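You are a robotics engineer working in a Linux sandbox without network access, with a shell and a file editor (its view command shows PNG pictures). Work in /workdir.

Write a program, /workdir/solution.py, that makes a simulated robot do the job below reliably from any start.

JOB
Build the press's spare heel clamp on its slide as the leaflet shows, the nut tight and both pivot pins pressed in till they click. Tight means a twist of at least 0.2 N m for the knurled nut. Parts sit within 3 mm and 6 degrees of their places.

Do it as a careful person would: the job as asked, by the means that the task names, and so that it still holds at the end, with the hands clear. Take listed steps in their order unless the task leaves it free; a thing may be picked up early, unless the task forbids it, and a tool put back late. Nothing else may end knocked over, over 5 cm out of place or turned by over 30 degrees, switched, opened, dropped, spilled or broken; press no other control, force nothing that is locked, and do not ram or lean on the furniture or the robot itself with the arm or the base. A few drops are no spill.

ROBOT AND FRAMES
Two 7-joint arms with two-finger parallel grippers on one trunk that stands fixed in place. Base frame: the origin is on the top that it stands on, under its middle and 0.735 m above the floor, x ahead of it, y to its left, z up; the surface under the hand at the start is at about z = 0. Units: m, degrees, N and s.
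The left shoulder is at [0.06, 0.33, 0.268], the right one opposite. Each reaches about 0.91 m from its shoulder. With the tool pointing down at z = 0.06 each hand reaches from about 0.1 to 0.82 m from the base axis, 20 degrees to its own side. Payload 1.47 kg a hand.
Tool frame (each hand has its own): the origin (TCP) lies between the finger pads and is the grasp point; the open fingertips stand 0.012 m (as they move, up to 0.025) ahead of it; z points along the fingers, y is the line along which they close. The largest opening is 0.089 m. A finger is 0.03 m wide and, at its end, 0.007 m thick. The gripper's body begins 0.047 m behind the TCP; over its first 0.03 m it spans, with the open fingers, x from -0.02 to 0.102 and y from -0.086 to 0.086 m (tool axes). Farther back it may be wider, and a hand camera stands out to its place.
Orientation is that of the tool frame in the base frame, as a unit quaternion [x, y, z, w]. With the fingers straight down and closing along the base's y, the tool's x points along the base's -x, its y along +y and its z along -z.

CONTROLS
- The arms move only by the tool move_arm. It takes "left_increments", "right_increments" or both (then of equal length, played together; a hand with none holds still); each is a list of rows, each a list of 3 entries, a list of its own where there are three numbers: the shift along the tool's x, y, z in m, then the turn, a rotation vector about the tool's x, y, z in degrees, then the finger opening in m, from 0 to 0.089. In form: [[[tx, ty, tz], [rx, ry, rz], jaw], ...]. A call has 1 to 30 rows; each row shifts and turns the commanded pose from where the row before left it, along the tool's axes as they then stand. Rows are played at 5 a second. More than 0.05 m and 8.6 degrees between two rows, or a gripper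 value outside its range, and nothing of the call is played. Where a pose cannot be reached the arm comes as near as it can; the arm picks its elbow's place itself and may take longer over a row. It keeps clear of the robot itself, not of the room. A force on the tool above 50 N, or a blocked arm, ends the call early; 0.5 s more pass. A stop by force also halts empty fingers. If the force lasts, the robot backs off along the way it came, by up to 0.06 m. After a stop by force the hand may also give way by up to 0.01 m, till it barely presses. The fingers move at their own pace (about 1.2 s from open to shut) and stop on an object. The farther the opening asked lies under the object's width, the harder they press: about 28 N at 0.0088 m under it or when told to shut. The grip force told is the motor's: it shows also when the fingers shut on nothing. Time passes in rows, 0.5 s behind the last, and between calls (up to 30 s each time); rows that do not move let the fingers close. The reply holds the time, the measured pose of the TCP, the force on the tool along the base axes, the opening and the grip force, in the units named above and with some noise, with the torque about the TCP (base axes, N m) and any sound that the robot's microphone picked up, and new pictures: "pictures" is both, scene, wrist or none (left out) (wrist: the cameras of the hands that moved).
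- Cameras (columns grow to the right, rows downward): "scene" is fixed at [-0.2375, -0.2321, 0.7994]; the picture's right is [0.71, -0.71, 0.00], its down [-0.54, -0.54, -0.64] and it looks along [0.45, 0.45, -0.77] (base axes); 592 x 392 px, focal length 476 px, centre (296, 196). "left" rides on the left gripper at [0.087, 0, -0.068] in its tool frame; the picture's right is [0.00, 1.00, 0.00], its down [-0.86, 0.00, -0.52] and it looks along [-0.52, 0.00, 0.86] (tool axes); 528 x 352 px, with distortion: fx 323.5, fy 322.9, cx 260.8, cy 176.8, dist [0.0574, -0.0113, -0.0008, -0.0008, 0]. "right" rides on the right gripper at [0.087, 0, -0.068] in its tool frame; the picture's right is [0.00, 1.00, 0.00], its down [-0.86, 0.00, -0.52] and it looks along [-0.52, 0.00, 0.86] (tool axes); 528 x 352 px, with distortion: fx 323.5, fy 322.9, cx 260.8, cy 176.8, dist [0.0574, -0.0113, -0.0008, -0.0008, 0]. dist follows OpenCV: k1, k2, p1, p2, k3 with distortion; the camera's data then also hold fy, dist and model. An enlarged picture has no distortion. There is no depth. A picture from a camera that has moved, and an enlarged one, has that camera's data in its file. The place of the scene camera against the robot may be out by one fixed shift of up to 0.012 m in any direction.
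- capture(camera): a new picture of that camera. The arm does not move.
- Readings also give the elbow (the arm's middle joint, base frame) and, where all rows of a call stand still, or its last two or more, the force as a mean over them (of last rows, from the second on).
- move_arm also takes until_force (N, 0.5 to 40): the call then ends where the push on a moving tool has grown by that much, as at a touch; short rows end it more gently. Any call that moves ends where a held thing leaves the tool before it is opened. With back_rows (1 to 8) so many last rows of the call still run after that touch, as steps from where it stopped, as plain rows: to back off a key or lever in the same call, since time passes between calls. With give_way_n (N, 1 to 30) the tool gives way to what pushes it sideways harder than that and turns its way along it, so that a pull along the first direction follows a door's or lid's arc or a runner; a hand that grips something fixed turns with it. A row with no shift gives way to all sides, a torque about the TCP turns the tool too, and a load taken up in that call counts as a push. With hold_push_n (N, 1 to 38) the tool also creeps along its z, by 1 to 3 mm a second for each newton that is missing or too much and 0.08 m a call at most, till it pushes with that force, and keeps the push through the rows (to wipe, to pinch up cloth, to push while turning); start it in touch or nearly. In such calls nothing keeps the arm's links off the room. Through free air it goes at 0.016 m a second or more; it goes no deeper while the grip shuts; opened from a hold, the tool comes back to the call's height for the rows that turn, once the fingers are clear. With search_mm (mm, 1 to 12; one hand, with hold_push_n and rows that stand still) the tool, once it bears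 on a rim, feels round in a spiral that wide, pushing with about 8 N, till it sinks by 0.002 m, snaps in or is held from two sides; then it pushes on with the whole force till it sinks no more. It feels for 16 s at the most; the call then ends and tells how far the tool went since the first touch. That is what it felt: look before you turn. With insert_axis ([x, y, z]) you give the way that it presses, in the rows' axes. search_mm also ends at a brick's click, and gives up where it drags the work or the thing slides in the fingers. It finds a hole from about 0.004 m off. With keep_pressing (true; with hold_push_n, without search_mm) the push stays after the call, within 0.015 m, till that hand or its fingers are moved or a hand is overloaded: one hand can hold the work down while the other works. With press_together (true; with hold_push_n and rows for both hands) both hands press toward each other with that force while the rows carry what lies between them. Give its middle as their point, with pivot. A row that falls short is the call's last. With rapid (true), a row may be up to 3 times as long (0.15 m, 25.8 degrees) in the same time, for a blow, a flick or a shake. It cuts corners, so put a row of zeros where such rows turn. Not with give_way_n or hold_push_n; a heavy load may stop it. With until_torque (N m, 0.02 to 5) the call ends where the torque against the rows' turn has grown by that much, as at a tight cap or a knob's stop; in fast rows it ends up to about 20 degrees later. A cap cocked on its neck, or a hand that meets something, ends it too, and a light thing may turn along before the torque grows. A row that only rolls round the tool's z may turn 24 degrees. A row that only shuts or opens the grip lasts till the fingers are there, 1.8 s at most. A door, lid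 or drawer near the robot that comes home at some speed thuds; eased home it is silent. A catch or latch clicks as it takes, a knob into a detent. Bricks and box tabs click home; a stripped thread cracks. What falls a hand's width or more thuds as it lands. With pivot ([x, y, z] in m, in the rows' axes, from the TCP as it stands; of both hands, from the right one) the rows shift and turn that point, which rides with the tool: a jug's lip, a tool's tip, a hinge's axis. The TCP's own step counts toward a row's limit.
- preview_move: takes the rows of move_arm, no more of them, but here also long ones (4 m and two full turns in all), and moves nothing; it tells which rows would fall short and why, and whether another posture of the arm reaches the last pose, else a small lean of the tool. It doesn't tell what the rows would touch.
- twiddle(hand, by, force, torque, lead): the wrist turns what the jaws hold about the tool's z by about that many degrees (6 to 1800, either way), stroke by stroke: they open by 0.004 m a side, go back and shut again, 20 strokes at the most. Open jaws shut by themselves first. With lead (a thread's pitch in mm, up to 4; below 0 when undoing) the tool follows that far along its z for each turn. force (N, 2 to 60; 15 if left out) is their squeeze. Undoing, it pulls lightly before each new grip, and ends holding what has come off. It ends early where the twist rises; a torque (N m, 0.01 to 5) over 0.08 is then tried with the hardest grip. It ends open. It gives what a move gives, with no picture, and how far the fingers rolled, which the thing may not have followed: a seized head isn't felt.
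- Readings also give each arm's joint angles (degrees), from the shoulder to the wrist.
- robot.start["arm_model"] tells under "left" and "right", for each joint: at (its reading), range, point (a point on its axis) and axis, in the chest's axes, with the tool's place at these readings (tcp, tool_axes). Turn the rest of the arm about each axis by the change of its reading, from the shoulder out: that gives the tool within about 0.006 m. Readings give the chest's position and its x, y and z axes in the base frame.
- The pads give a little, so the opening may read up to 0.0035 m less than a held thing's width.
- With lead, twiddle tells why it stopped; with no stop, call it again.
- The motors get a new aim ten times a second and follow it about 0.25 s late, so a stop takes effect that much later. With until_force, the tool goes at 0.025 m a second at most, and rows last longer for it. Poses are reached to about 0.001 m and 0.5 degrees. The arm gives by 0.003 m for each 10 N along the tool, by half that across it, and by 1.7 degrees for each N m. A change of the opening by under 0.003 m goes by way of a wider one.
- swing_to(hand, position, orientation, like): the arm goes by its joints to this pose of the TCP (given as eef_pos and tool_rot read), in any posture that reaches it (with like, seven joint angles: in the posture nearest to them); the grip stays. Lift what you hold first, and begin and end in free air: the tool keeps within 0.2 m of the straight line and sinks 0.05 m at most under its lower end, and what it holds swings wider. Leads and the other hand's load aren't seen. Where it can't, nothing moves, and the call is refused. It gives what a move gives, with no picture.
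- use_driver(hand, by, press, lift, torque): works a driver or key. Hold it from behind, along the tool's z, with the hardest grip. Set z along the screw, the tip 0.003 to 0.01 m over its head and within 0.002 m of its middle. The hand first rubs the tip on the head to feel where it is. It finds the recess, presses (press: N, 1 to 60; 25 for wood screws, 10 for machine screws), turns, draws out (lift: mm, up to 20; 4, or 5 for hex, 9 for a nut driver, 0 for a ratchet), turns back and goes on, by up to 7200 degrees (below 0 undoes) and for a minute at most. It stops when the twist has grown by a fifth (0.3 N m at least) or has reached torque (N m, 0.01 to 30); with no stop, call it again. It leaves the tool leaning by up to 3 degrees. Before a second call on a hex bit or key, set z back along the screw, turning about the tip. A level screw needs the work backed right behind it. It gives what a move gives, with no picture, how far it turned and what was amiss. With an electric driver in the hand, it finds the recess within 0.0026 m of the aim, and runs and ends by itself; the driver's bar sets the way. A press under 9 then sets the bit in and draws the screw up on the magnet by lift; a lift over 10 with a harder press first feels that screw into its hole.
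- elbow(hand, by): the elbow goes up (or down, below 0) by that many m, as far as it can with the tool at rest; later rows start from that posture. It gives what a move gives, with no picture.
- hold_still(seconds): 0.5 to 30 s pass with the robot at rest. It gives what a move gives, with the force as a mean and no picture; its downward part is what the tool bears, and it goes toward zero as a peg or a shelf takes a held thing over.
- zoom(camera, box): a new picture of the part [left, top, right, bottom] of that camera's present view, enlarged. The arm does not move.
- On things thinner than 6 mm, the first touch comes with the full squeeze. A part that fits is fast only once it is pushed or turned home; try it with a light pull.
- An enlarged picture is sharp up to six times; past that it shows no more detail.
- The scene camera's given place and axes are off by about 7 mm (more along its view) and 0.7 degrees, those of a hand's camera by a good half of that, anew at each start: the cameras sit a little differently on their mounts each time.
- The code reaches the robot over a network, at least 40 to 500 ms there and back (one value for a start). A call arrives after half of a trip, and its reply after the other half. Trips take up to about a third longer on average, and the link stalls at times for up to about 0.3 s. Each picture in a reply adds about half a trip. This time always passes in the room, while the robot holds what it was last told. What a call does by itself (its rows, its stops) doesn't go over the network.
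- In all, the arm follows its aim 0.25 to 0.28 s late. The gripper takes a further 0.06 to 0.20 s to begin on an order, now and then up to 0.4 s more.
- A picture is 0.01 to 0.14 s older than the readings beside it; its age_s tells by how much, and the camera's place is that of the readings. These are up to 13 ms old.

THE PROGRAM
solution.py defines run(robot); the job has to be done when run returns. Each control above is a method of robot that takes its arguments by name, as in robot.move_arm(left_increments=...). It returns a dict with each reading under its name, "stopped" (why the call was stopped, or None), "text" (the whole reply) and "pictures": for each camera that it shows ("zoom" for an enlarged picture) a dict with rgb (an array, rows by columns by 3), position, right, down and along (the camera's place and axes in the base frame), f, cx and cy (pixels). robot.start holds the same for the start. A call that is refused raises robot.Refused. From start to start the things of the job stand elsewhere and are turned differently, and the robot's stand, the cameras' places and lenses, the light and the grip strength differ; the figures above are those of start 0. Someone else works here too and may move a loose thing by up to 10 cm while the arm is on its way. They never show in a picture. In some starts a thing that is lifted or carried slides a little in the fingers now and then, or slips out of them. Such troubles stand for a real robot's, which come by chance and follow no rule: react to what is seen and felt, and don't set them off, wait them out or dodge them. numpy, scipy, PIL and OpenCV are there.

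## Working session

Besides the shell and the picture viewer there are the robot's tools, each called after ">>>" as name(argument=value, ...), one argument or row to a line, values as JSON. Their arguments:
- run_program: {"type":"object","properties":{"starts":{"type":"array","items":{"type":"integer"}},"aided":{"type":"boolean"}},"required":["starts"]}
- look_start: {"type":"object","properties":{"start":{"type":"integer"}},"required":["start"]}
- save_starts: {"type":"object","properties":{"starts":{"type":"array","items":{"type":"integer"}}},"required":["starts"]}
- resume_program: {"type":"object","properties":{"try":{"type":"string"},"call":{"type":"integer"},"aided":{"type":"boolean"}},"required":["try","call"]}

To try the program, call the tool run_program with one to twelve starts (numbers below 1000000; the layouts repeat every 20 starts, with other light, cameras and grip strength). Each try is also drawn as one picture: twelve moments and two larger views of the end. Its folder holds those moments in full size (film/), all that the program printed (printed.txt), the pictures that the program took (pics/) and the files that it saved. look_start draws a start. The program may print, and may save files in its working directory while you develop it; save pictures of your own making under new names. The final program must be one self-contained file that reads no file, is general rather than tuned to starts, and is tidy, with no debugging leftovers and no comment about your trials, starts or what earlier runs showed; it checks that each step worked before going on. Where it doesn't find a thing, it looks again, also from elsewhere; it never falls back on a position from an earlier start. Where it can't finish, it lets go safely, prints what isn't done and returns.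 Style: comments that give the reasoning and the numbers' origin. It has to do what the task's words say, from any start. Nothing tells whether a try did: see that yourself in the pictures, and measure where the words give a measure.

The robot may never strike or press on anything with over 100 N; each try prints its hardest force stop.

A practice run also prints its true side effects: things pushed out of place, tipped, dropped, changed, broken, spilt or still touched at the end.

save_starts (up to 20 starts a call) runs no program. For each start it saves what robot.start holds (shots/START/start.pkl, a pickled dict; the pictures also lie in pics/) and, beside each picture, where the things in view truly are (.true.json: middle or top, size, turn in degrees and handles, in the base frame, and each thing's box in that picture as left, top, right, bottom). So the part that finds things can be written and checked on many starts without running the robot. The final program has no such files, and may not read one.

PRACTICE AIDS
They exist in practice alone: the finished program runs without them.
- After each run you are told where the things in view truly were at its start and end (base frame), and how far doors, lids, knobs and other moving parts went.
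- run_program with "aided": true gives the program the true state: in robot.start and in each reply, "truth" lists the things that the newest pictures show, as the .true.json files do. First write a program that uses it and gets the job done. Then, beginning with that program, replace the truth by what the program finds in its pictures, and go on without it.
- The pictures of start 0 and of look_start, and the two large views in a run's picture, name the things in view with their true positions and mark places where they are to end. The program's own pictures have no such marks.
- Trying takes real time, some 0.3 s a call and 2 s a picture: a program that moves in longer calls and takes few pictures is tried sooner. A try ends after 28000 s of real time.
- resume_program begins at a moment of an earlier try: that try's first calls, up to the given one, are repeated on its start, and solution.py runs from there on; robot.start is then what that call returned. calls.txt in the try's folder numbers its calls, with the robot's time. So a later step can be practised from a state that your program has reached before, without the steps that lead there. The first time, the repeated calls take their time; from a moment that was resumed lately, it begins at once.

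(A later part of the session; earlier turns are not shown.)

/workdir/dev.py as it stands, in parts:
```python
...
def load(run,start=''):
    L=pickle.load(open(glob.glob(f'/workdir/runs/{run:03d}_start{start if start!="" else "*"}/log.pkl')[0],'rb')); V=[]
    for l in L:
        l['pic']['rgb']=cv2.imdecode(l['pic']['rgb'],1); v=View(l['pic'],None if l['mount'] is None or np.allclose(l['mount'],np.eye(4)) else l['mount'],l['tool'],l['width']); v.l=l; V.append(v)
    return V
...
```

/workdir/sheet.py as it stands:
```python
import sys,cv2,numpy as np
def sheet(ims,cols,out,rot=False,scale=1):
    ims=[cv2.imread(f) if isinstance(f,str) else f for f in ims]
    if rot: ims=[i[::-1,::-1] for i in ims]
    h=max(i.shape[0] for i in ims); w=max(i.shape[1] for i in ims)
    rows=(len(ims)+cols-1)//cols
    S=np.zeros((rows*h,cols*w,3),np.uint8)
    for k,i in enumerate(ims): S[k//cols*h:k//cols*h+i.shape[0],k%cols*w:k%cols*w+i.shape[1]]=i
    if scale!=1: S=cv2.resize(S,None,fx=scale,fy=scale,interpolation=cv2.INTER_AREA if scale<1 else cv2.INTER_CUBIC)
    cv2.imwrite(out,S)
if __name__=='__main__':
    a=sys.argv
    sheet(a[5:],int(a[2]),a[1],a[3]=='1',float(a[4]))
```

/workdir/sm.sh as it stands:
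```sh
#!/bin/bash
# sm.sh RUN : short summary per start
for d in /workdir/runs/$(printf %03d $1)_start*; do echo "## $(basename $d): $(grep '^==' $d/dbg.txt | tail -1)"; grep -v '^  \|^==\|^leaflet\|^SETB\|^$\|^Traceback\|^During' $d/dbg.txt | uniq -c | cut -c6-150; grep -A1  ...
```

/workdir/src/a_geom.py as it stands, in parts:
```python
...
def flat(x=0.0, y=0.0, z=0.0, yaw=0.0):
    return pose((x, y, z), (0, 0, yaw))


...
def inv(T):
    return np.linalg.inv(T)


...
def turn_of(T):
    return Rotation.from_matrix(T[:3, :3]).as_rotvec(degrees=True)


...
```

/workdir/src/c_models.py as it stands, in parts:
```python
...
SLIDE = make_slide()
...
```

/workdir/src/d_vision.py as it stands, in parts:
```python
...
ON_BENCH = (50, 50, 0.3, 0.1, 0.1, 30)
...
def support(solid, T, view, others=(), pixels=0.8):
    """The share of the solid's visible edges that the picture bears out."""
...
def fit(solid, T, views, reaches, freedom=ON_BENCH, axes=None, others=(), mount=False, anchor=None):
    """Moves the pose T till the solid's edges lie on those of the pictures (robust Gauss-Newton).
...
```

>>> run_program(
  starts=[1,6,7,8,12,15,9,11],
)

```text
start 1: the program ran to its end; ended at 380 s after 229 calls; force stops 0; side effects: none; picture: runs/026_start1/film.png
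truly, at the start (base frame, m): height ring middle [0.227, -0.015, 0.006], turned 175.0 degrees; last pin middle [0.118, -0.077, 0.038], turned -150.0 degrees; clamp arm middle [0.229, 0.302, 0.014], turned -95.0 degrees; clamp arm middle [0.31, 0.382, 0.014], turned -93.0 degrees; tie bar middle [0.32, -0.075, 0.005], turned -74.0 degrees; knurled nut middle [0.214, -0.078, 0.009], turned 157.0 degrees; pivot pin middle [0.092, -0.032, 0.024], turned -150.0 degrees; pivot pin middle [0.144, -0.123, 0.024], turned -150.0 degrees; heel clamp leaflet middle [0.502, 0.032, 0.133], turned -91.0 degrees; cedar heel block middle [0.292, -0.206, 0.025], turned 4.0 degrees
truly, at the end (base frame, m): height ring middle [0.22, 0.134, 0.024], turned 164.0 degrees; last pin middle [0.208, 0.021, 0.013], turned 100.0 degrees; clamp arm middle [0.229, 0.302, 0.014], turned -95.0 degrees; clamp arm middle [0.31, 0.382, 0.014], turned -93.0 degrees; tie bar middle [0.32, -0.075, 0.005], turned -74.0 degrees; knurled nut middle [0.214, -0.078, 0.009], turned 157.0 degrees; pivot pin middle [0.089, -0.035, 0.024], turned -152.0 degrees; pivot pin middle [0.142, -0.125, 0.024], turned -150.0 degrees; shoe tree leaflet middle [0.519, -0.42, 0.133], turned -90.0 degrees; heel clamp leaflet middle [0.502, 0.032, 0.133], turned -91.0 degrees; cedar toe block middle [0.298, -0.499, 0.026], turned -168.0 degrees; cedar side wing middle [0.194, -0.522, 0.024], turned -43.0 degrees; brass tube middle [0.214, -0.34, 0.018], turned 180.0 degrees; tube rest middle [0.195, -0.34, 0.009], turned -90.0 degrees; brass tube middle [0.174, -0.34, 0.018], turned 180.0 degrees

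start 6: the program ran to its end; ended at 39 s after 22 calls; force stops 0; side effects: none; picture: runs/026_start6/film.png
truly, at the start (base frame, m): height ring middle [0.243, -0.513, 0.006], turned 176.0 degrees; last pin middle [0.09, -0.537, 0.038], turned 161.0 degrees; heel band middle [0.159, 0.009, 0.018], turned -114.0 degrees; clamp arm middle [0.152, -0.194, 0.014], turned -85.0 degrees; clamp arm middle [0.177, -0.1, 0.014], turned -89.0 degrees; tie bar middle [0.344, -0.572, 0.005], turned -73.0 degrees; knurled nut middle [0.186, -0.555, 0.009], turned -170.0 degrees; pivot pin middle [0.107, -0.488, 0.024], turned 161.0 degrees; pivot pin middle [0.073, -0.586, 0.024], turned 161.0 degrees; brass tube middle [0.174, -0.84, 0.018], turned 180.0 degrees; brass tube middle [0.214, -0.84, 0.018], turned 180.0 degrees; tube rest middle [0.195, -0.84, 0.009], turned -90.0 degrees; pin block middle [0.09, -0.537, 0.014], turned -109.0 degrees; cedar heel block middle [0.292, -0.706, 0.025], turned 4.0 degrees; heel clamp leaflet middle [0.539, -0.356, 0.133], turned -98.0 degrees; cedar side wing middle [0.194, -1.021, 0.024], turned -43.0 degrees
truly, at the end (base frame, m): height ring middle [0.243, -0.513, 0.006], turned 176.0 degrees; last pin middle [0.09, -0.537, 0.038], turned 161.0 degrees; heel band middle [0.159, 0.009, 0.018], turned -114.0 degrees; clamp arm middle [0.152, -0.194, 0.014], turned -85.0 degrees; clamp arm middle [0.177, -0.1, 0.014], turned -89.0 degrees; tie bar middle [0.344, -0.572, 0.005], turned -73.0 degrees; knurled nut middle [0.186, -0.555, 0.009], turned -170.0 degrees; pivot pin middle [0.107, -0.488, 0.024], turned 161.0 degrees; pivot pin middle [0.073, -0.586, 0.024], turned 161.0 degrees; heel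 clamp leaflet middle [0.539, -0.356, 0.133], turned -98.0 degrees; pin block middle [0.09, -0.537, 0.014], turned -109.0 degrees

start 7: the program ran to its end; ended at 498 s after 226 calls; force stops 0; side effects: none; picture: runs/026_start7/film.png
truly, at the start (base frame, m): height ring middle [0.495, 0.437, 0.006], turned -67.0 degrees; last pin middle [0.59, 0.325, 0.038], turned -79.0 degrees; heel band middle [0.19, -0.029, 0.018], turned 56.0 degrees; clamp arm middle [0.263, 0.174, 0.014], turned 53.0 degrees; clamp arm middle [0.178, 0.131, 0.014], turned 34.0 degrees; tie bar middle [0.371, 0.494, 0.005], turned 21.0 degrees; knurled nut middle [0.422, 0.43, 0.009], turned -33.0 degrees; pivot pin middle [0.539, 0.315, 0.024], turned -79.0 degrees; pivot pin middle [0.641, 0.335, 0.024], turned -79.0 degrees; heel clamp leaflet middle [0.215, 0.59, 0.133], turned 47.0 degrees; cedar heel block middle [0.575, 0.564, 0.025], turned 139.0 degrees; pin block middle [0.59, 0.325, 0.014], turned 11.0 degrees; brass tube middle [0.725, 0.604, 0.018], turned -45.0 degrees; brass tube middle [0.753, 0.576, 0.018], turned -45.0 degrees; tube rest middle [0.739, 0.591, 0.009], turned 45.0 degrees
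truly, at the end (base frame, m): height ring middle [0.386, 0.272, 0.024], turned -75.0 degrees; last pin middle [0.386, 0.272, 0.04], turned -78.0 degrees; heel band middle [0.37, 0.289, 0.036], turned 45.0 degrees; clamp arm middle [0.195, 0.182, 0.014], turned 54.0 degrees; clamp arm middle [0.178, 0.131, 0.014], turned 34.0 degrees; tie bar middle [0.371, 0.494, 0.005], turned 21.0 degrees; knurled nut middle [0.335, 0.323, 0.037], turned -109.0 degrees; pivot pin middle [0.539, 0.315, 0.024], turned -79.0 degrees; pivot pin middle [0.641, 0.335, 0.024], turned -79.0 degrees; heel clamp leaflet middle [0.215, 0.59, 0.133], turned 47.0 degrees; shoe care box middle [0.282, -0.517, 0.015], turned 135.0 degrees; blue polish tin middle [0.579, -0.616, 0.015], turned 132.0 degrees; shoe tree leaflet middle [0.566, 0.876, 0.133], turned 45.0 degrees; black polish tin middle [0.512, -0.697, 0.015], turned 122.0 degrees

start 8: the program ran to its end; ended at 1048 s after 550 calls; force stops 0; side effects: none; picture: runs/026_start8/film.png
truly, at the start (base frame, m): height ring middle [0.279, -0.502, 0.006], turned 178.0 degrees; last pin middle [0.134, -0.566, 0.038], turned -160.0 degrees; heel band middle [0.17, -0.015, 0.018], turned -97.0 degrees; clamp arm middle [0.291, -0.218, 0.014], turned -104.0 degrees; clamp arm middle [0.173, -0.112, 0.014], turned -81.0 degrees; tie bar middle [0.368, -0.537, 0.005], turned -105.0 degrees; knurled nut middle [0.294, -0.603, 0.009], turned -159.0 degrees; pivot pin middle [0.117, -0.517, 0.024], turned -160.0 degrees; pivot pin middle [0.152, -0.615, 0.024], turned -160.0 degrees; brass tube middle [0.174, -0.84, 0.018], turned 180.0 degrees; brass tube middle [0.214, -0.84, 0.018], turned 180.0 degrees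; pin block middle [0.134, -0.566, 0.014], turned -70.0 degrees; tube rest middle [0.195, -0.84, 0.009], turned -90.0 degrees; heel clamp leaflet middle [0.529, -0.313, 0.133], turned -87.0 degrees; cedar heel block middle [0.292, -0.706, 0.025], turned 4.0 degrees; cedar side wing middle [0.194, -1.021, 0.024], turned -43.0 degrees
truly, at the end (base frame, m): height ring middle [0.221, -0.364, 0.024], turned -134.0 degrees; last pin middle [0.22, -0.365, 0.04], turned -99.0 degrees; heel band middle [0.243, -0.365, 0.036], turned -90.0 degrees; clamp arm middle [0.259, -0.302, 0.032], turned -90.0 degrees; clamp arm middle [0.258, -0.428, 0.032], turned -90.0 degrees; tie bar middle [0.368, -0.537, 0.005], turned -105.0 degrees; knurled nut middle [0.291, -0.365, 0.037], turned -47.0 degrees; pivot pin middle [0.24, -0.297, 0.026], turned -41.0 degrees; pivot pin middle [0.24, -0.433, 0.026], turned -155.0 degrees; brass tube middle [0.174, -0.84, 0.018], turned 180.0 degrees; pin block middle [0.134, -0.565, 0.014], turned -70.0 degrees; tube rest middle [0.195, -0.84, 0.009], turned -90.0 degrees; brass tube middle [0.214, -0.84, 0.018], turned 180.0 degrees; cedar heel block middle [0.292, -0.706, 0.025], turned 4.0 degrees

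start 12: the program ran to its end; ended at 550 s after 256 calls; force stops 0; side effects: none; picture: runs/026_start12/film.png
truly, at the start (base frame, m): height ring middle [0.26, -0.015, 0.006], turned 165.0 degrees; last pin middle [0.108, -0.001, 0.038], turned -159.0 degrees; heel band middle [0.336, 0.482, 0.018], turned -95.0 degrees; clamp arm middle [0.252, 0.316, 0.014], turned -102.0 degrees; clamp arm middle [0.233, 0.391, 0.014], turned -92.0 degrees; tie bar middle [0.335, -0.072, 0.005], turned -78.0 degrees; knurled nut middle [0.236, -0.083, 0.009], turned 159.0 degrees; pivot pin middle [0.09, 0.048, 0.024], turned -159.0 degrees; pivot pin middle [0.127, -0.049, 0.024], turned -159.0 degrees; heel clamp leaflet middle [0.52, 0.193, 0.133], turned -98.0 degrees; cedar heel block middle [0.292, -0.206, 0.025], turned 4.0 degrees; pin block middle [0.108, -0.001, 0.014], turned -69.0 degrees
truly, at the end (base frame, m): height ring middle [0.22, 0.135, 0.024], turned 164.0 degrees; last pin middle [0.22, 0.135, 0.04], turned -169.0 degrees; heel band middle [0.242, 0.136, 0.036], turned -90.0 degrees; clamp arm middle [0.259, 0.197, 0.032], turned -90.0 degrees; clamp arm middle [0.259, 0.072, 0.032], turned -91.0 degrees; tie bar middle [0.329, 0.134, 0.035], turned -90.0 degrees; knurled nut middle [0.291, 0.135, 0.037], turned -158.0 degrees; pivot pin middle [0.24, 0.203, 0.026], turned -146.0 degrees; pivot pin middle [0.24, 0.067, 0.027], turned -172.0 degrees; heel clamp leaflet middle [0.52, 0.193, 0.133], turned -98.0 degrees; shoe tree leaflet middle [0.519, -0.42, 0.133], turned -90.0 degrees; cedar toe block middle [0.299, -0.499, 0.026], turned -168.0 degrees; cedar side wing middle [0.194, -0.521, 0.024], turned -43.0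 degrees; brass tube middle [0.214, -0.34, 0.018], turned 180.0 degrees; tube rest middle [0.195, -0.34, 0.009], turned -90.0 degrees; brass tube middle [0.174, -0.34, 0.018], turned 180.0 degrees

start 15: the program ran to its end; ended at 509 s after 237 calls; force stops 0; side effects: none; picture: runs/026_start15/film.png
truly, at the start (base frame, m): height ring middle [0.421, -0.337, 0.006], turned -157.0 degrees; last pin middle [0.389, -0.443, 0.038], turned -118.0 degrees; heel band middle [0.161, 0.037, 0.018], turned -43.0 degrees; clamp arm middle [0.245, -0.054, 0.014], turned -54.0 degrees; clamp arm middle [0.082, -0.163, 0.014], turned -31.0 degrees; tie bar middle [0.485, -0.302, 0.005], turned -39.0 degrees; knurled nut middle [0.522, -0.268, 0.009], turned -137.0 degrees; pivot pin middle [0.344, -0.419, 0.024], turned -118.0 degrees; pivot pin middle [0.435, -0.468, 0.024], turned -118.0 degrees; heel clamp leaflet middle [0.517, 0.022, 0.133], turned -31.0 degrees; pin block middle [0.389, -0.443, 0.014], turned -28.0 degrees; cedar heel block middle [0.564, -0.434, 0.025], turned 49.0 degrees; brass tube middle [0.576, -0.612, 0.018], turned -135.0 degrees; brass tube middle [0.604, -0.584, 0.018], turned -135.0 degrees; tube rest middle [0.591, -0.597, 0.009], turned -45.0 degrees; cedar side wing middle [0.718, -0.726, 0.024], turned 2.0 degrees
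truly, at the end (base frame, m): height ring middle [0.273, -0.244, 0.024], turned -152.0 degrees; last pin middle [0.273, -0.244, 0.04], turned -117.0 degrees; heel band middle [0.288, -0.228, 0.036], turned -44.0 degrees; clamp arm middle [0.255, -0.172, 0.032], turned -45.0 degrees; clamp arm middle [0.344, -0.261, 0.032], turned -45.0 degrees; tie bar middle [0.349, -0.167, 0.035], turned -45.0 degrees; knurled nut middle [0.322, -0.194, 0.037], turned -142.0 degrees; pivot pin middle [0.238, -0.182, 0.026], turned -9.0 degrees; pivot pin middle [0.335, -0.278, 0.027], turned -124.0 degrees; heel clamp leaflet middle [0.517, 0.022, 0.133], turned -31.0 degrees

start 9: the program ran to its end; ended at 596 s after 254 calls; force stops 0; side effects: none; picture: runs/026_start9/film.png
truly, at the start (base frame, m): height ring middle [0.275, -0.062, 0.006], turned 180.0 degrees; last pin middle [0.108, -0.104, 0.038], turned -156.0 degrees; heel band middle [0.297, 0.437, 0.018], turned -96.0 degrees; clamp arm middle [0.124, 0.223, 0.014], turned -75.0 degrees; clamp arm middle [0.315, 0.331, 0.014], turned -77.0 degrees; tie bar middle [0.38, -0.065, 0.005], turned -99.0 degrees; knurled nut middle [0.277, -0.125, 0.009], turned 162.0 degrees; pivot pin middle [0.087, -0.057, 0.024], turned -156.0 degrees; pivot pin middle [0.129, -0.152, 0.024], turned -156.0 degrees; heel clamp leaflet middle [0.56, -0.006, 0.133], turned -79.0 degrees; cedar heel block middle [0.292, -0.256, 0.025], turned 4.0 degrees; pin block middle [0.108, -0.104, 0.014], turned -66.0 degrees
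truly, at the end (base frame, m): height ring middle [0.22, 0.085, 0.024], turned -172.0 degrees; last pin middle [0.22, 0.085, 0.04], turned -153.0 degrees; heel band middle [0.242, 0.086, 0.036], turned -91.0 degrees; clamp arm middle [0.124, 0.223, 0.014], turned -75.0 degrees; clamp arm middle [0.315, 0.331, 0.014], turned -77.0 degrees; tie bar middle [0.38, -0.065, 0.005], turned -99.0 degrees; knurled nut middle [0.291, 0.085, 0.037], turned 107.0 degrees; pivot pin middle [0.087, -0.057, 0.024], turned -156.0 degrees; pivot pin middle [0.13, -0.152, 0.024], turned -156.0 degrees; shoe tree leaflet middle [0.519, -0.47, 0.133], turned -90.0 degrees; cedar toe block middle [0.298, -0.549, 0.026], turned -168.0 degrees; cedar side wing middle [0.194, -0.572, 0.024], turned -43.0 degrees; brass tube middle [0.214, -0.39, 0.018], turned 180.0 degrees; tube rest middle [0.195, -0.39, 0.009], turned -90.0 degrees; brass tube middle [0.174, -0.39, 0.018], turned 180.0 degrees; cedar heel block middle [0.292, -0.256, 0.025], turned 4.0 degrees

start 11: the program ran to its end; ended at 238 s after 143 calls; force stops 0; side effects: none; picture: runs/026_start11/film.png
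truly, at the start (base frame, m): height ring middle [0.212, -0.537, 0.006], turned 163.0 degrees; last pin middle [0.125, -0.495, 0.038], turned -158.0 degrees; heel band middle [0.14, -0.038, 0.018], turned -84.0 degrees; clamp arm middle [0.155, -0.218, 0.014], turned -79.0 degrees; clamp arm middle [0.308, -0.144, 0.014], turned -88.0 degrees; tie bar middle [0.361, -0.574, 0.005], turned -114.0 degrees; knurled nut middle [0.267, -0.572, 0.009], turned 162.0 degrees; pivot pin middle [0.106, -0.447, 0.024], turned -158.0 degrees; pivot pin middle [0.145, -0.543, 0.024], turned -158.0 degrees; brass tube middle [0.174, -0.84, 0.018], turned 180.0 degrees; heel clamp leaflet middle [0.552, -0.257, 0.133], turned -76.0 degrees; brass tube middle [0.214, -0.84, 0.018], turned 180.0 degrees; tube rest middle [0.195, -0.84, 0.009], turned -90.0 degrees; cedar heel block middle [0.292, -0.706, 0.025], turned 4.0 degrees; pin block middle [0.125, -0.495, 0.014], turned -68.0 degrees; cedar side wing middle [0.194, -1.022, 0.024], turned -43.0 degrees
truly, at the end (base frame, m): height ring middle [0.22, -0.366, 0.024], turned 164.0 degrees; last pin middle [0.22, -0.365, 0.04], turned -130.0 degrees; heel band middle [0.14, -0.038, 0.018], turned -84.0 degrees; clamp arm middle [0.155, -0.218, 0.014], turned -79.0 degrees; clamp arm middle [0.308, -0.144, 0.014], turned -88.0 degrees; tie bar middle [0.361, -0.574, 0.005], turned -114.0 degrees; knurled nut middle [0.267, -0.572, 0.009], turned 162.0 degrees; pivot pin middle [0.107, -0.446, 0.024], turned -158.0 degrees; pivot pin middle [0.146, -0.543, 0.024], turned -158.0 degrees; brass tube middle [0.174, -0.84, 0.018], turned 180.0 degrees; tube rest middle [0.195, -0.84, 0.009], turned -90.0 degrees; brass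 tube middle [0.214, -0.84, 0.018], turned 180.0 degrees; pin block middle [0.126, -0.495, 0.014], turned -68.0 degrees; cedar heel block middle [0.292, -0.706, 0.025], turned 4.0 degrees
```

```bash
cd /workdir; ./sm.sh 26; grep -h SOUND runs/026_start*/dbg.txt | cut -c1-150; grep -h "^  tight\|^  press" runs/026_start*/dbg.txt | cut -c1-120
```

```text
## 026_start1: == last pin 178.3
 1 height ring: there is no free way to its seat
 1 height ring: it slipped out of the fingers
 1 last pin: it slipped out of the fingers
 6 last pin: neither hand can get there
 1 Stopped: the last pin could not be fitted.
 1 Not done: last pin, heel band, knurled nut, red arm, green arm, red arm's pivot pin, green arm's pivot pin, tie bar.
## 026_start11: == last pin 80.6
 1 last pin: it does not go onto its seat
 1 Stopped: the last pin was not found.
 1 Not done: last pin, heel band, knurled nut, red arm, green arm, red arm's pivot pin, green arm's pivot pin, tie bar.
## 026_start12: == end 540.4
 1 tie bar: neither hand can get there
 1 The heel clamp is built.
## 026_start15: == end 488.1
 1 The heel clamp is built.
## 026_start6: 
 1 Stopped: the slide was not found.
 1 Not done: height ring, last pin, heel band, knurled nut, red arm, green arm, red arm's pivot pin, green arm's pivot pin, tie bar.
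## 026_start7: == red arm 398.2
 1 red arm: the fingers met something on the way to it
 6 red arm: neither hand can get there
 1 Stopped: the red arm could not be fitted.
 1 Not done: red arm, green arm, red arm's pivot pin, green arm's pivot pin, tie bar.
## 026_start8: == tie bar 966.4
 1 heel band: it does not go onto its seat
 1 knurled nut: there is no free way to its seat
 1 knurled nut: it does not go onto its seat
 1 green arm: it does not sit in its place
 7 tie bar: neither hand can get there
 1 Stopped: the tie bar could not be fitted.
 1 Not done: tie bar.
## 026_start9: == red arm 494.8
 1 heel band: the left hand did not get to its goal 
 7 red arm: neither hand can get there
 1 Stopped: the red arm could not be fitted.
 1 Not done: red arm, green arm, red arm's pivot pin, green arm's pivot pin, tie bar.
  SOUND 68 122.4 play<try_travel<bring [231.2  45.8  95.7] stopped in row 8 (left hand): the held thing left the tool
  SOUND 111 194.2 play<try_travel<bring [176.1  -2.5 135.1] stopped in row 8 (left hand): the held thing left the tool
  SOUND 191 465.0 play<insert<_insert2 [240.4 203.4  55.4] the left tool went since the first touch: [-0.0006, -0.0004, -0.007] | heard: snap | stoppe
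  SOUND 209 500.0 play<insert<_insert2 [239.4  70.7  57.1] the left tool went since the first touch: [-0.0015, 0.003, -0.0081] | heard: snap | stopped
  SOUND 180 425.1 play<insert<_insert2 [ 238.4 -181.2   55.9] the right tool went since the first touch: [-0.0001, -0.0007, -0.0082] | heard: snap | s
  SOUND 198 460.5 play<insert<_insert2 [ 335.9 -278.    55.8] the right tool went since the first touch: [-0.0006, 0.0006, -0.0074] | heard: snap | st
  SOUND 455 931.0 play<line<press [ 230.9 -299.7   73. ] heard: snap | stopped in row 16 (right hand): the force on the tool changed by as much as was
  SOUND 472 962.4 play<insert<_insert2 [ 241.1 -435.8   57.9] the right tool went since the first touch: [-0.0001, 0.0008, -0.0078] | heard: snap | st
  tight False 339.5 None 36.0 [ 0.5 -0.6  0.4]
  tight True 383.3 the twist at the wrist rose to the torque asked for 10.0 [0.9 0.  0.6]
  tight True 344.3 the twist at the wrist rose to the torque asked for 1.0 [ 0.6  0.5 -0.2]
  tight False 347.4 None 36.0 [-0.5 -1.  -0.6]
  tight True 393.1 the twist at the wrist rose to the torque asked for 1.0 [-0.  -0.7 -0.1]
  tight False 658.5 None 36.0 [-0.8 -0.   0.1]
  tight True 702.5 the twist at the wrist rose to the torque asked for 19.0 [-0.1  0.6 -0.7]
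  press 12 [-0.  -0.1  0.9] [0.7 0.4 1.2] heard: snap | stopped in row 16 (right h
  tight False 445.5 None 36.0 [ 0.3 -0.3  0.2]
  tight True 489.0 the twist at the wrist rose to the torque asked for 9.0 [-0.1 -0.5 -0.5]
```

```bash
cd /workdir && echo "## 1"; sed -n '/== height/,$p' runs/026_start1/dbg.txt | cut -c1-150 | head -34 | grep -v "STATE\|SOUND"; echo "## 11"; sed -n '/== last/,$p' runs/026_start11/dbg.txt | cut -c1-170 | head -20
```

```text
## 1
== height ring 29.4
  choose left 0.94 0.94 True [array([-64., 385.,  27.,   8.,   0.,   0.]), array([-50., 255.,  50.,   5.,   0.,  -0.])]
  cal left (220.4,135.2,0.0,-0.0) [0.2 3.2 2.3] [ 0.3 -0.4 -0.1]
  choose left 0.93 0.93 True [array([-64., 385.,  27.,   8.,   0.,   0.]), array([-51., 252.,  45.,   5.,   0.,   0.])]
  sight 8 height ring 0.67 (226.7,-13.2,0.0,-62.5)
  grip 74.4 35.5 22.2 miss [-0.9  0.3  0.8] [1.  0.3 0.7]
  held 9 1.0 [ 1.5 -0.6 -4.5] [-0.   0.1 -0.2] 35.5
height ring: there is no free way to its seat
SETBACK 93.6 [225.4 -12.1  96.7]
  cands 10 [(0.92, '(226.1,-12.7,0.2,-32.1)'), (0.39, '(217.9,-77.6,-0.0,-6.6)')]
  examine 11 height ring 0.69 (226.1,-12.7,0.2,-32.1) (226.5,-13.1,3.6,-40.5)
  choose left 0.95 0.95 True [array([-64., 381.,  30.,   9.,  -0.,  -0.]), array([-51., 252.,  45.,   5.,   0.,   0.])]
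  sight 13 height ring 0.99 (226.8,-13.4,3.6,-45.0)
  grip 118.2 35.1 21.3 miss [0.  0.3 0.7] [-0.5 -0.3  0.2]
height ring: it slipped out of the fingers
SETBACK 123.4 [231.4  44.8  95.8]
  cands 14 [(0.85, '(225.8,-12.5,0.1,-34.1)'), (0.38, '(213.9,-83.8,0.0,-7.9)'), (0.24, '(317.5,-66.2,-0.0,-2.5)')]
  examine 15 height ring 0.71 (225.8,-12.5,0.1,-34.1) (226.6,-12.3,3.9,-42.0)
  choose left 0.93 0.93 True [array([-64., 381.,  31.,   7.,   0.,   0.]), array([-51., 252.,  45.,   5.,   0.,   0.])]
  sight 17 height ring 0.98 (227.2,-12.6,3.9,-41.1)
  grip 147.1 34.6 22.1 miss [ 0.3 -0.2 -1. ] [-0.7  0.   0.4]
  held 18 0.99 [-0.2 -0.7 -0.5] [-0.1  0.2  0. ] 34.6
  down [ 0.2 -0.7 12.2] [0.3 0.  0. ]
  held 19 1.0 [-0.   0.3  0.1] [-0.  -0.7 -0.2] 34.6
  down [-0.3 -0.   4.1] [-0.3 -0.1  1.2]
  search [ 0.2 -1.9  0.4] [0.3 0.2 0. ] : [0.0, -0.0015, -0.0036] | stopped in row 3 (left hand): it sank and bears again, or is held from two sides
  check 20 height ring 0.6 (-0.9,0.7,0.0,0.0)
== last pin 178.3
## 11
== last pin 80.6
  STATE 1
  choose right 1.76 1.76 True [array([-68., 173.,  69.,   5.,  -1.,  10.]), array([-12., 166.,  71.,  -3.,   0.,  10.])]
  sight 11 last pin 0.79 (125.0,-493.7,28.0,91.5)
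  grip 89.3 10.0 27.4 miss [ 0.  -2.  -1.5] [ 0.1 -1.  -0.1]
  held 12 0.76 [ 0.9 -0.3 -4.5] [-0.   2.2  0.2] 10.0
  held 13 0.79 [ 0.5 -0.1 -0.1] [-0.  -0.3  0.2] 10.0
  down [ 0.1 -1.4 24.2] [ 0.2  0.8 -0.3]
  held 14 0.77 [-0.4 -0.1  0.3] [-0.1 -0.1  0.3] 10.0
  down [ 0.2  0.3 21. ] [ 0.6 -0.1 -0.7]
  search [ 1.8 -2.5  4.3] [0.6 0.7 1.4] h: [0.0008, -0.0028, 0.0002] | stopped in row 3 (right hand): it sank and bears again, or is held from two sides
  held 15 0.78 [-0.3  0.  -0.5] [ 0.   1.  -0.3] 10.0
  down [ 1.2 -0.9  4.4] [ 0.8 -0.3  1. ]
  search [1.1 1.4 4.6] [ 0.7 -1.7  1.1] h: [-0.0001, 0.002, 0.0002] | stopped in row 3 (right hand): it sank and bears again, or is held from two sides
  held 16 0.75 [0.2 0.3 0.6] [-0.   2.1  0.9] 9.2
  down [ 1.1 -1.   4. ] [ 1.7 -1.   0.3]
  search [ 0.5 -2.5  4. ] [0.9 1.4 0.6] h: [-0.0008, -0.0019, 0.0001] | stopped in row 3 (right hand): it sank and bears again, or is held from two sides
  STATE 2
last pin: it does not go onto its seat
SETBACK 153.7 [ 238.6 -375.8  140.5]
```

```bash
cd /workdir && sed -n '/== heel/,/== red arm.s/p' runs/026_start8/dbg.txt | grep -v "STATE\|SOUND\|cands\|sight\|SETB\|tight" | cut -c1-150; grep cal runs/026_start*/dbg.txt | cut -c10-
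```

```text
== heel band 101.8
  choose right 2.57 2.57 True [array([ 68., 320.,  43., -15.,   0.,   0.]), array([-15., 206.,  61.,  75.,   0.,   0.])]
  grip 111.6 14.0 27.6 miss [ 0.5  0.2 -0.2] [-0.6 -0.4  0.9]
  held 15 0.93 [-0.  -0.4 -2.7] [-0.1  0.1 -0.2] 14.0
  down [-0.9 -0.1  3.4] [-0.1 -0.7 -3.1]
  search [-1.2  0.2  2.6] [-0.5 -1.7  0.4] h: [-0.0004, 0.0004, -0.0002] | stopped in row 3 (right hand): it sank and bears again, or is held from two
  held 16 0.94 [ 0.   0.3 -0.5] [-0.  -0.2  0.1] 14.0
  down [0.1 0.5 3.4] [ 0.1 -0.8 -1.4]
  search [-0.9 -0.9  2.6] [-1.2  0.3  0.6] h: [-0.0016, -0.0012, -0.0002] | stopped in row 3 (right hand): it sank and bears again, or is held from tw
  held 17 0.94 [-0.  -0.4 -0.2] [ 0.  -0.3 -0.1] 14.0
  down [-1.  -0.4  3.1] [-1.8 -0.1  3.9]
  search [-0.8  0.6  2.7] [ 0.  -1.9 -0.4] h: [0.0, 0.0012, -0.0001] | stopped in row 3 (right hand): it sank and bears again, or is held from two sid
  held 18 0.94 [ 0.   0.3 -0.2] [0.1 0.4 0.1] 14.0
  down [0.6 0.1 3. ] [-0.2  0.7  0. ]
  search [ 0.  -0.7  2.7] [0.8 0.4 0.3] h: [-0.0007, -0.001, -0.0001] | stopped in row 3 (right hand): it sank and bears again, or is held from two si
  held 19 0.93 [ 0.4 -0.  -0. ] [ 0.2 -0.3 -0.1] 14.0
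  down [ 0.7 -0.6  3. ] [-1.1  0.7  0.3]
  search [-0.3 -0.8  2.7] [0.4 0.  1.5] h: [-0.0013, -0.0003, -0.0001] | stopped in row 3 (right hand): it sank and bears again, or is held from two s
heel band: it does not go onto its seat
  examine 21 heel band 0.79 (215.1,-22.8,0.5,-7.5) (215.7,-21.5,4.3,-7.0)
  choose right 2.75 2.75 True [array([ 68., 320.,  47., -15.,  -1.,   0.]), array([-15., 206.,  61.,  75.,   0.,   0.])]
  grip 229.1 14.0 27.7 miss [-0.1  0.3 -0.6] [0.6 0.1 0.6]
  held 24 0.92 [-0.3 -0.1  1.2] [ 0.6 -0.1 -0.5] 14.0
  down [ 0.7  1.4 28.4] [-0.9  0.  -0.6]
  search [-0.4 -0.1  2.7] [-0.3  0.2  1. ] h: [-0.0016, -0.001, -0.0255] | stopped in row 3 (right hand): it sank and bears again, or is held from two
  held 25 0.95 [-0.  -0.2 -0.3] [-0.3  0.2  0.1] 14.0
  down [ 0.3 -0.2  3.2] [ 0.1  1.2 -0.1]
  search [0.2 0.3 2.9] [1.4 1.  0.5] h: [0.0, 0.0006, -0.0001] | stopped in row 3 (right hand): it sank and bears again, or is held from two sides
  held 26 0.93 [ 0.1  0.  -0.1] [-0.1  0.  -0. ] 14.0
  down [ 0.  -0.1  3.3] [-0.3 -0.7 -0.9]
  search [-0.7  1.1  3. ] [-1.8 -1.4  0.4] h: [-0.0014, 0.0013, 0.0001] | stopped in row 3 (right hand): it sank and bears again, or is held from two 
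  held 27 0.95 [-0.1  0.1  0.2] [0.3 0.3 0.1] 14.0
  down [0.1 0.4 2.7] [ 0.1 -0.5 -0.9]
  search [-0.7  0.7  2.4] [-0.8 -1.1 -1.3] h: [-0.0009, 0.0008, -0.0001] | stopped in row 3 (right hand): it sank and bears again, or is held from two
  check 28 heel band 0.63 (-0.9,-0.2,0.1,-0.1)
== knurled nut 294.3
  choose right 1.29 1.29 True [array([-49., 361.,  29.,  10.,   0.,   0.]), array([ -9., 233.,  57.,   9.,   0.,   0.])]
  grip 305.1 27.6 27.9 miss [ 0.  -0.8  0.1] [-0.2 -0.8  0.3]
  held 30 0.97 [ 0.8  0.5 -3.6] [ 0.1 -0.  -0.1] 27.6
  down [ 0.3 -0.1 11.2] [-0.2  0.  -0.1]
  search [ 0.3  0.  10.8] [-0.1 -0.1 -0.4] h: [0.0, 0.0001, -0.0004] | stopped in row 3 (right hand): it sank and bears again, or is held from two sid
  held 31 0.97 [-0.1 -0.1 -0.7] [ 0.  -0.2 -0.1] 27.6
  down [ 0.1 -0.  11.7] [ 0.7 -1.1  0.1]
  search [ 0.1  0.1 11.5] [0.4 0.1 0.2] h: [0.0, 0.0001, -0.0002] | stopped in row 3 (right hand): it sank and bears again, or is held from two sides
knurled nut: there is no free way to its seat
  examine 33 knurled nut 0.73 (292.4,-603.2,0.1,0.1) (293.5,-602.9,4.1,-1.7)
  choose right 1.4 1.4 True [array([-49., 359.,  33.,   3.,   1.,  -0.]), array([ -9., 233.,  57.,   9.,   0.,   0.])]
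  grip 364.1 26.9 28.2 miss [-0.5  0.4  0.6] [ 0.3 -0.1 -0.1]
  held 36 0.95 [-1.   0.3  0.5] [-0.1  0.   0.1] 26.9
  down [ 0.2  0.1 11.3] [ 0.   0.9 -0.4]
  search [ 0.6  0.7 10.9] [-1.  -1.2  1. ] h: [0.0002, 0.0006, -0.0006] | stopped in row 3 (right hand): it sank and bears again, or is held from two 
  held 37 0.96 [ 0.  -0.1 -0.5] [0.  0.3 0. ] 26.9
  down [ 0.1  0.3 11.4] [ 0.6 -0.1  0.1]
  search [ 0.   0.3 11.2] [-0.3 -1.   0. ] h: [-0.0001, 0.0, -0.0002] | stopped in row 3 (right hand): it sank and bears again, or is held from two si
  held 38 0.97 [0.3 0.2 0.1] [-0.   0.1 -0.1] 26.9
  down [ 0.4 -0.1 11.3] [-0.5  0.3 -0.1]
  search [ 0.4 -0.  11.1] [ 0.4 -0.6 -0.1] h: [0.0, 0.0001, -0.0002] | stopped in row 3 (right hand): it sank and bears again, or is held from two sid
  held 39 0.97 [-0.1  0.1  0.2] [0.1 0.1 0. ] 26.9
  down [ 0.2 -0.  11.3] [-0.3  0.7 -0.4]
  search [ 0.3  0.1 10.9] [ 0.1 -0.8  0.4] h: [0.0001, 0.0001, -0.0003] | stopped in row 3 (right hand): it sank and bears again, or is held from two 
  held 40 0.98 [ 0.3  0.  -0.4] [ 0.   0.4 -0. ] 26.9
  down [ 0.6  0.1 11.5] [ 3.3  0.  -0.2]
  search [ 0.6  0.1 11.2] [ 0.9 -0.5  1.1] h: [0.0, 0.0, -0.0003] | stopped in row 3 (right hand): it sank and bears again, or is held from two sides
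knurled nut: it does not go onto its seat
  examine 42 knurled nut 0.79 (292.7,-602.7,0.0,5.0) (293.6,-602.6,3.9,4.9)
  choose right 1.35 1.35 True [array([-49., 359.,  33.,  -6.,   0.,   1.]), array([ -9., 233.,  57.,   9.,   0.,   0.])]
  grip 462.5 27.8 28.2 miss [-0.5  0.2  0.5] [0.7 0.9 0.4]
  held 45 0.97 [-0.7  0.2  0.5] [0.1 0.9 0. ] 27.8
  down [ 0.2  0.3 11.4] [ 0.2 -0.1  1.3]
  search [ 0.3  0.5 11.2] [ 0.  -0.2  0.5] h: [0.0001, 0.0002, -0.0002] | stopped in row 3 (right hand): it sank and bears again, or is held from two 
  held 46 0.96 [0.1 0.5 0.4] [-0.  -0.1 -0.1] 26.9
  down [-0.2 -0.9 17.5] [ 0.6  0.6 -1.4]
  search [ 0.6  0.  10.1] [ 0.6  0.1 -0.2] h: [0.0003, 0.0002, -0.0005] | stopped in row 3 (right hand): it sank and bears again, or is held from two 
  check 47 knurled nut 0.97 (0.5,0.2,11.1,-0.0)
  choose right 0.07 0.07 True [array([ -9., 233.,  57.,   9.,   0.,   0.])]
  check 48 knurled nut 0.97 (0.4,0.2,3.4,-0.0)
== red arm 707.5
  choose right 2.12 2.12 True [array([ 24., 269.,  27., -42.,   0.,   0.]), array([  8., 214.,  45., -12.,   0.,   0.])]
  grip 715.6 23.9 28.0 miss [-0.   0.3  0.3] [ 0.8 -0.2  0.5]
  held 50 0.92 [-0.2 -0.1 -3.1] [ 0.3 -0.1  0. ] 23.9
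  down [ 0.2 -0.2  3.5] [ 0.6  0.9 -4. ]
  search [0.5 0.4 1.3] [-1.9  7.2  4. ] h: [0.0005, 0.0006, -0.0015]
  check 51 red arm 0.81 (-2.9,-0.4,0.2,0.5)
== green arm 745.2
  choose right 1.63 1.63 True [array([ 60., 249.,  27., -48.,   0.,   0.]), array([-26., 235.,  45.,  29.,   0.,   0.])]
  grip 753.2 24.0 27.5 miss [1.5 1.6 1.2] [1.2 2.3 0.4]
  held 53 0.9 [ 2.3  0.9 -2.7] [0.2 0.1 0.6] 24.0
  down [-1.   0.4  2.8] [-1.1  0.4 -2.8]
  search [1.  0.2 1.8] [ 1.8  1.4 -2.6] h: [0.0018, -0.0003, -0.0008] | stopped in row 3 (right hand): it sank and bears again, or is held from two si
  check 54 green arm 0.84 (-3.0,-0.7,0.2,0.0)
green arm: it does not sit in its place
  examine 56 green arm 0.62 (220.5,-435.0,-0.0,-0.1) (238.8,-435.7,19.2,0.0)
  examine 59 green arm 0.44 (234.7,-418.5,0.0,-0.7) (240.8,-434.0,23.3,-0.2)
  examine 62 green arm 0.58 (232.0,-440.8,0.0,1.5) (238.6,-436.0,19.9,0.0)
  examine 66 green arm 0.58 (232.1,-441.3,0.1,1.1) (238.4,-436.2,19.8,0.0)
  examine 69 green arm 0.57 (237.3,-427.5,0.0,1.0) (238.4,-433.9,20.3,-0.0)
  examine 72 green arm 0.56 (243.6,-445.4,0.0,-0.0) (237.6,-435.8,16.8,-0.1,tilt3)
  examine 76 green arm 0.82 (236.7,-432.5,0.0,0.8) (239.8,-432.5,18.2,-0.0)
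== red arm's pivot pin 884.2
start1/dbg.txt:  cal left (220.4,135.2,0.0,-0.0) [0.2 3.2 2.3] [ 0.3 -0.4 -0.1]
start11/dbg.txt:  cal right (220.0,-364.7,0.0,-0.1) [-5.3 -0.   0.8] [0.2 0.1 0.2]
start12/dbg.txt:  cal left (220.5,135.2,0.0,0.0) [ 1.2 -0.3 -9. ] [-0.3 -0.1 -0.7]
start15/dbg.txt:  cal right (272.3,-243.9,0.0,45.0) [-1.6  0.7  0.7] [-0.3 -0.1 -0.1]
start7/dbg.txt:  cal left (385.8,272.9,0.0,135.1) [ 3.9  3.6 -0.2] [ 0.2 -0.3 -0.2]
start8/dbg.txt:  cal right (219.7,-365.5,0.0,-0.0) [1.9 0.8 0.7] [ 0.1 -0.2  0.2]
start9/dbg.txt:  cal left (220.0,84.7,0.0,-0.0) [ 0.3 -1.7  1.4] [ 0.6 -0.2 -0.3]
start9/dbg.txt:  cal right (220.5,85.4,0.0,0.0) [ 1.  -0.5  3.8] [ 0.2  0.2 -0.1]
```

```bash
cd /workdir && python3 - <<'E'
from dev import *
for run,s in [(26,k) for k in (1,11,12,15,7,8,9)]+[(18,k) for k in (0,4,7,13)]:
    V=[v for v in load(run,s) if 'calibrate' in v.l['who']]
    for side in ('left','right'):
        W=[v for v in V if v.l['side']==side]
        if not W: continue
        l=[x for x in open(f'runs/{run:03d}_start{s}/dbg.txt') if x.startswith('  cal '+side)][0]; x,y,_,a=eval(l.split()[2])
        out=[]
        for fr in (ON_BENCH,(50,50,10,.01,.01,30),(50,50,10,2,2,30)):
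            for v in W: v.camera=v.stated
            T=fit(SLIDE,flat(x,y,0,a),W,(9,7,5,4,3,2,1.5,1,.8,.8),fr,mount=True); M=inv(W[0].stated)@W[0].camera
            out.append(f"z{T[2,3]:.1f} t{turn_of(T@flat(yaw=-a))[:2].round(2)} m{M[:3,3].round(1)} s{np.mean([support(SLIDE,T,v) for v in W]):.2f}")
        print(run,s,side,' | '.join(out))
E
```

```text
26 1 left z0.1 t[-0.01 -0.04] m[0.2 0.5 5.5] s0.91 | z0.1 t[-0. -0.] m[0.2 0.5 5.5] s0.91 | z0.1 t[-0.01 -0.05] m[0.2 0.5 5.5] s0.91
26 11 right z-0.0 t[ 0.01 -0.07] m[-5.3 -1.1  2.6] s0.89 | z1.5 t[ 0. -0.] m[-5.3 -0.4  1.3] s0.89 | z1.2 t[ 0.01 -0.09] m[-5.3 -0.4  1.5] s0.89
26 12 left z0.4 t[ 0.06 -0.03] m[ 1.3 -0.3 -9. ] s0.92 | z0.9 t[ 0. -0.] m[ 1.2  0.  -9.4] s0.92 | z0.8 t[ 0.05 -0.05] m[ 1.2  0.  -9.3] s0.92
26 15 right z0.0 t[-0.08  0.04] m[-1.5  1.   0.2] s0.82 | z-0.2 t[-0.  0.] m[-1.5  1.   0.4] s0.82 | z-0.1 t[-0.09  0.05] m[-1.5  0.9  0.4] s0.81
26 7 left z0.7 t[-0.    0.04] m[ 4.   3.6 -0.2] s0.79 | z1.1 t[-0.  0.] m[ 4.   3.9 -0.6] s0.79 | z1.1 t[-0.02  0.03] m[ 4.   3.9 -0.6] s0.79Traceback (most recent call last):
  File "<stdin>", line 7, in <module>
IndexError: list index out of range
```

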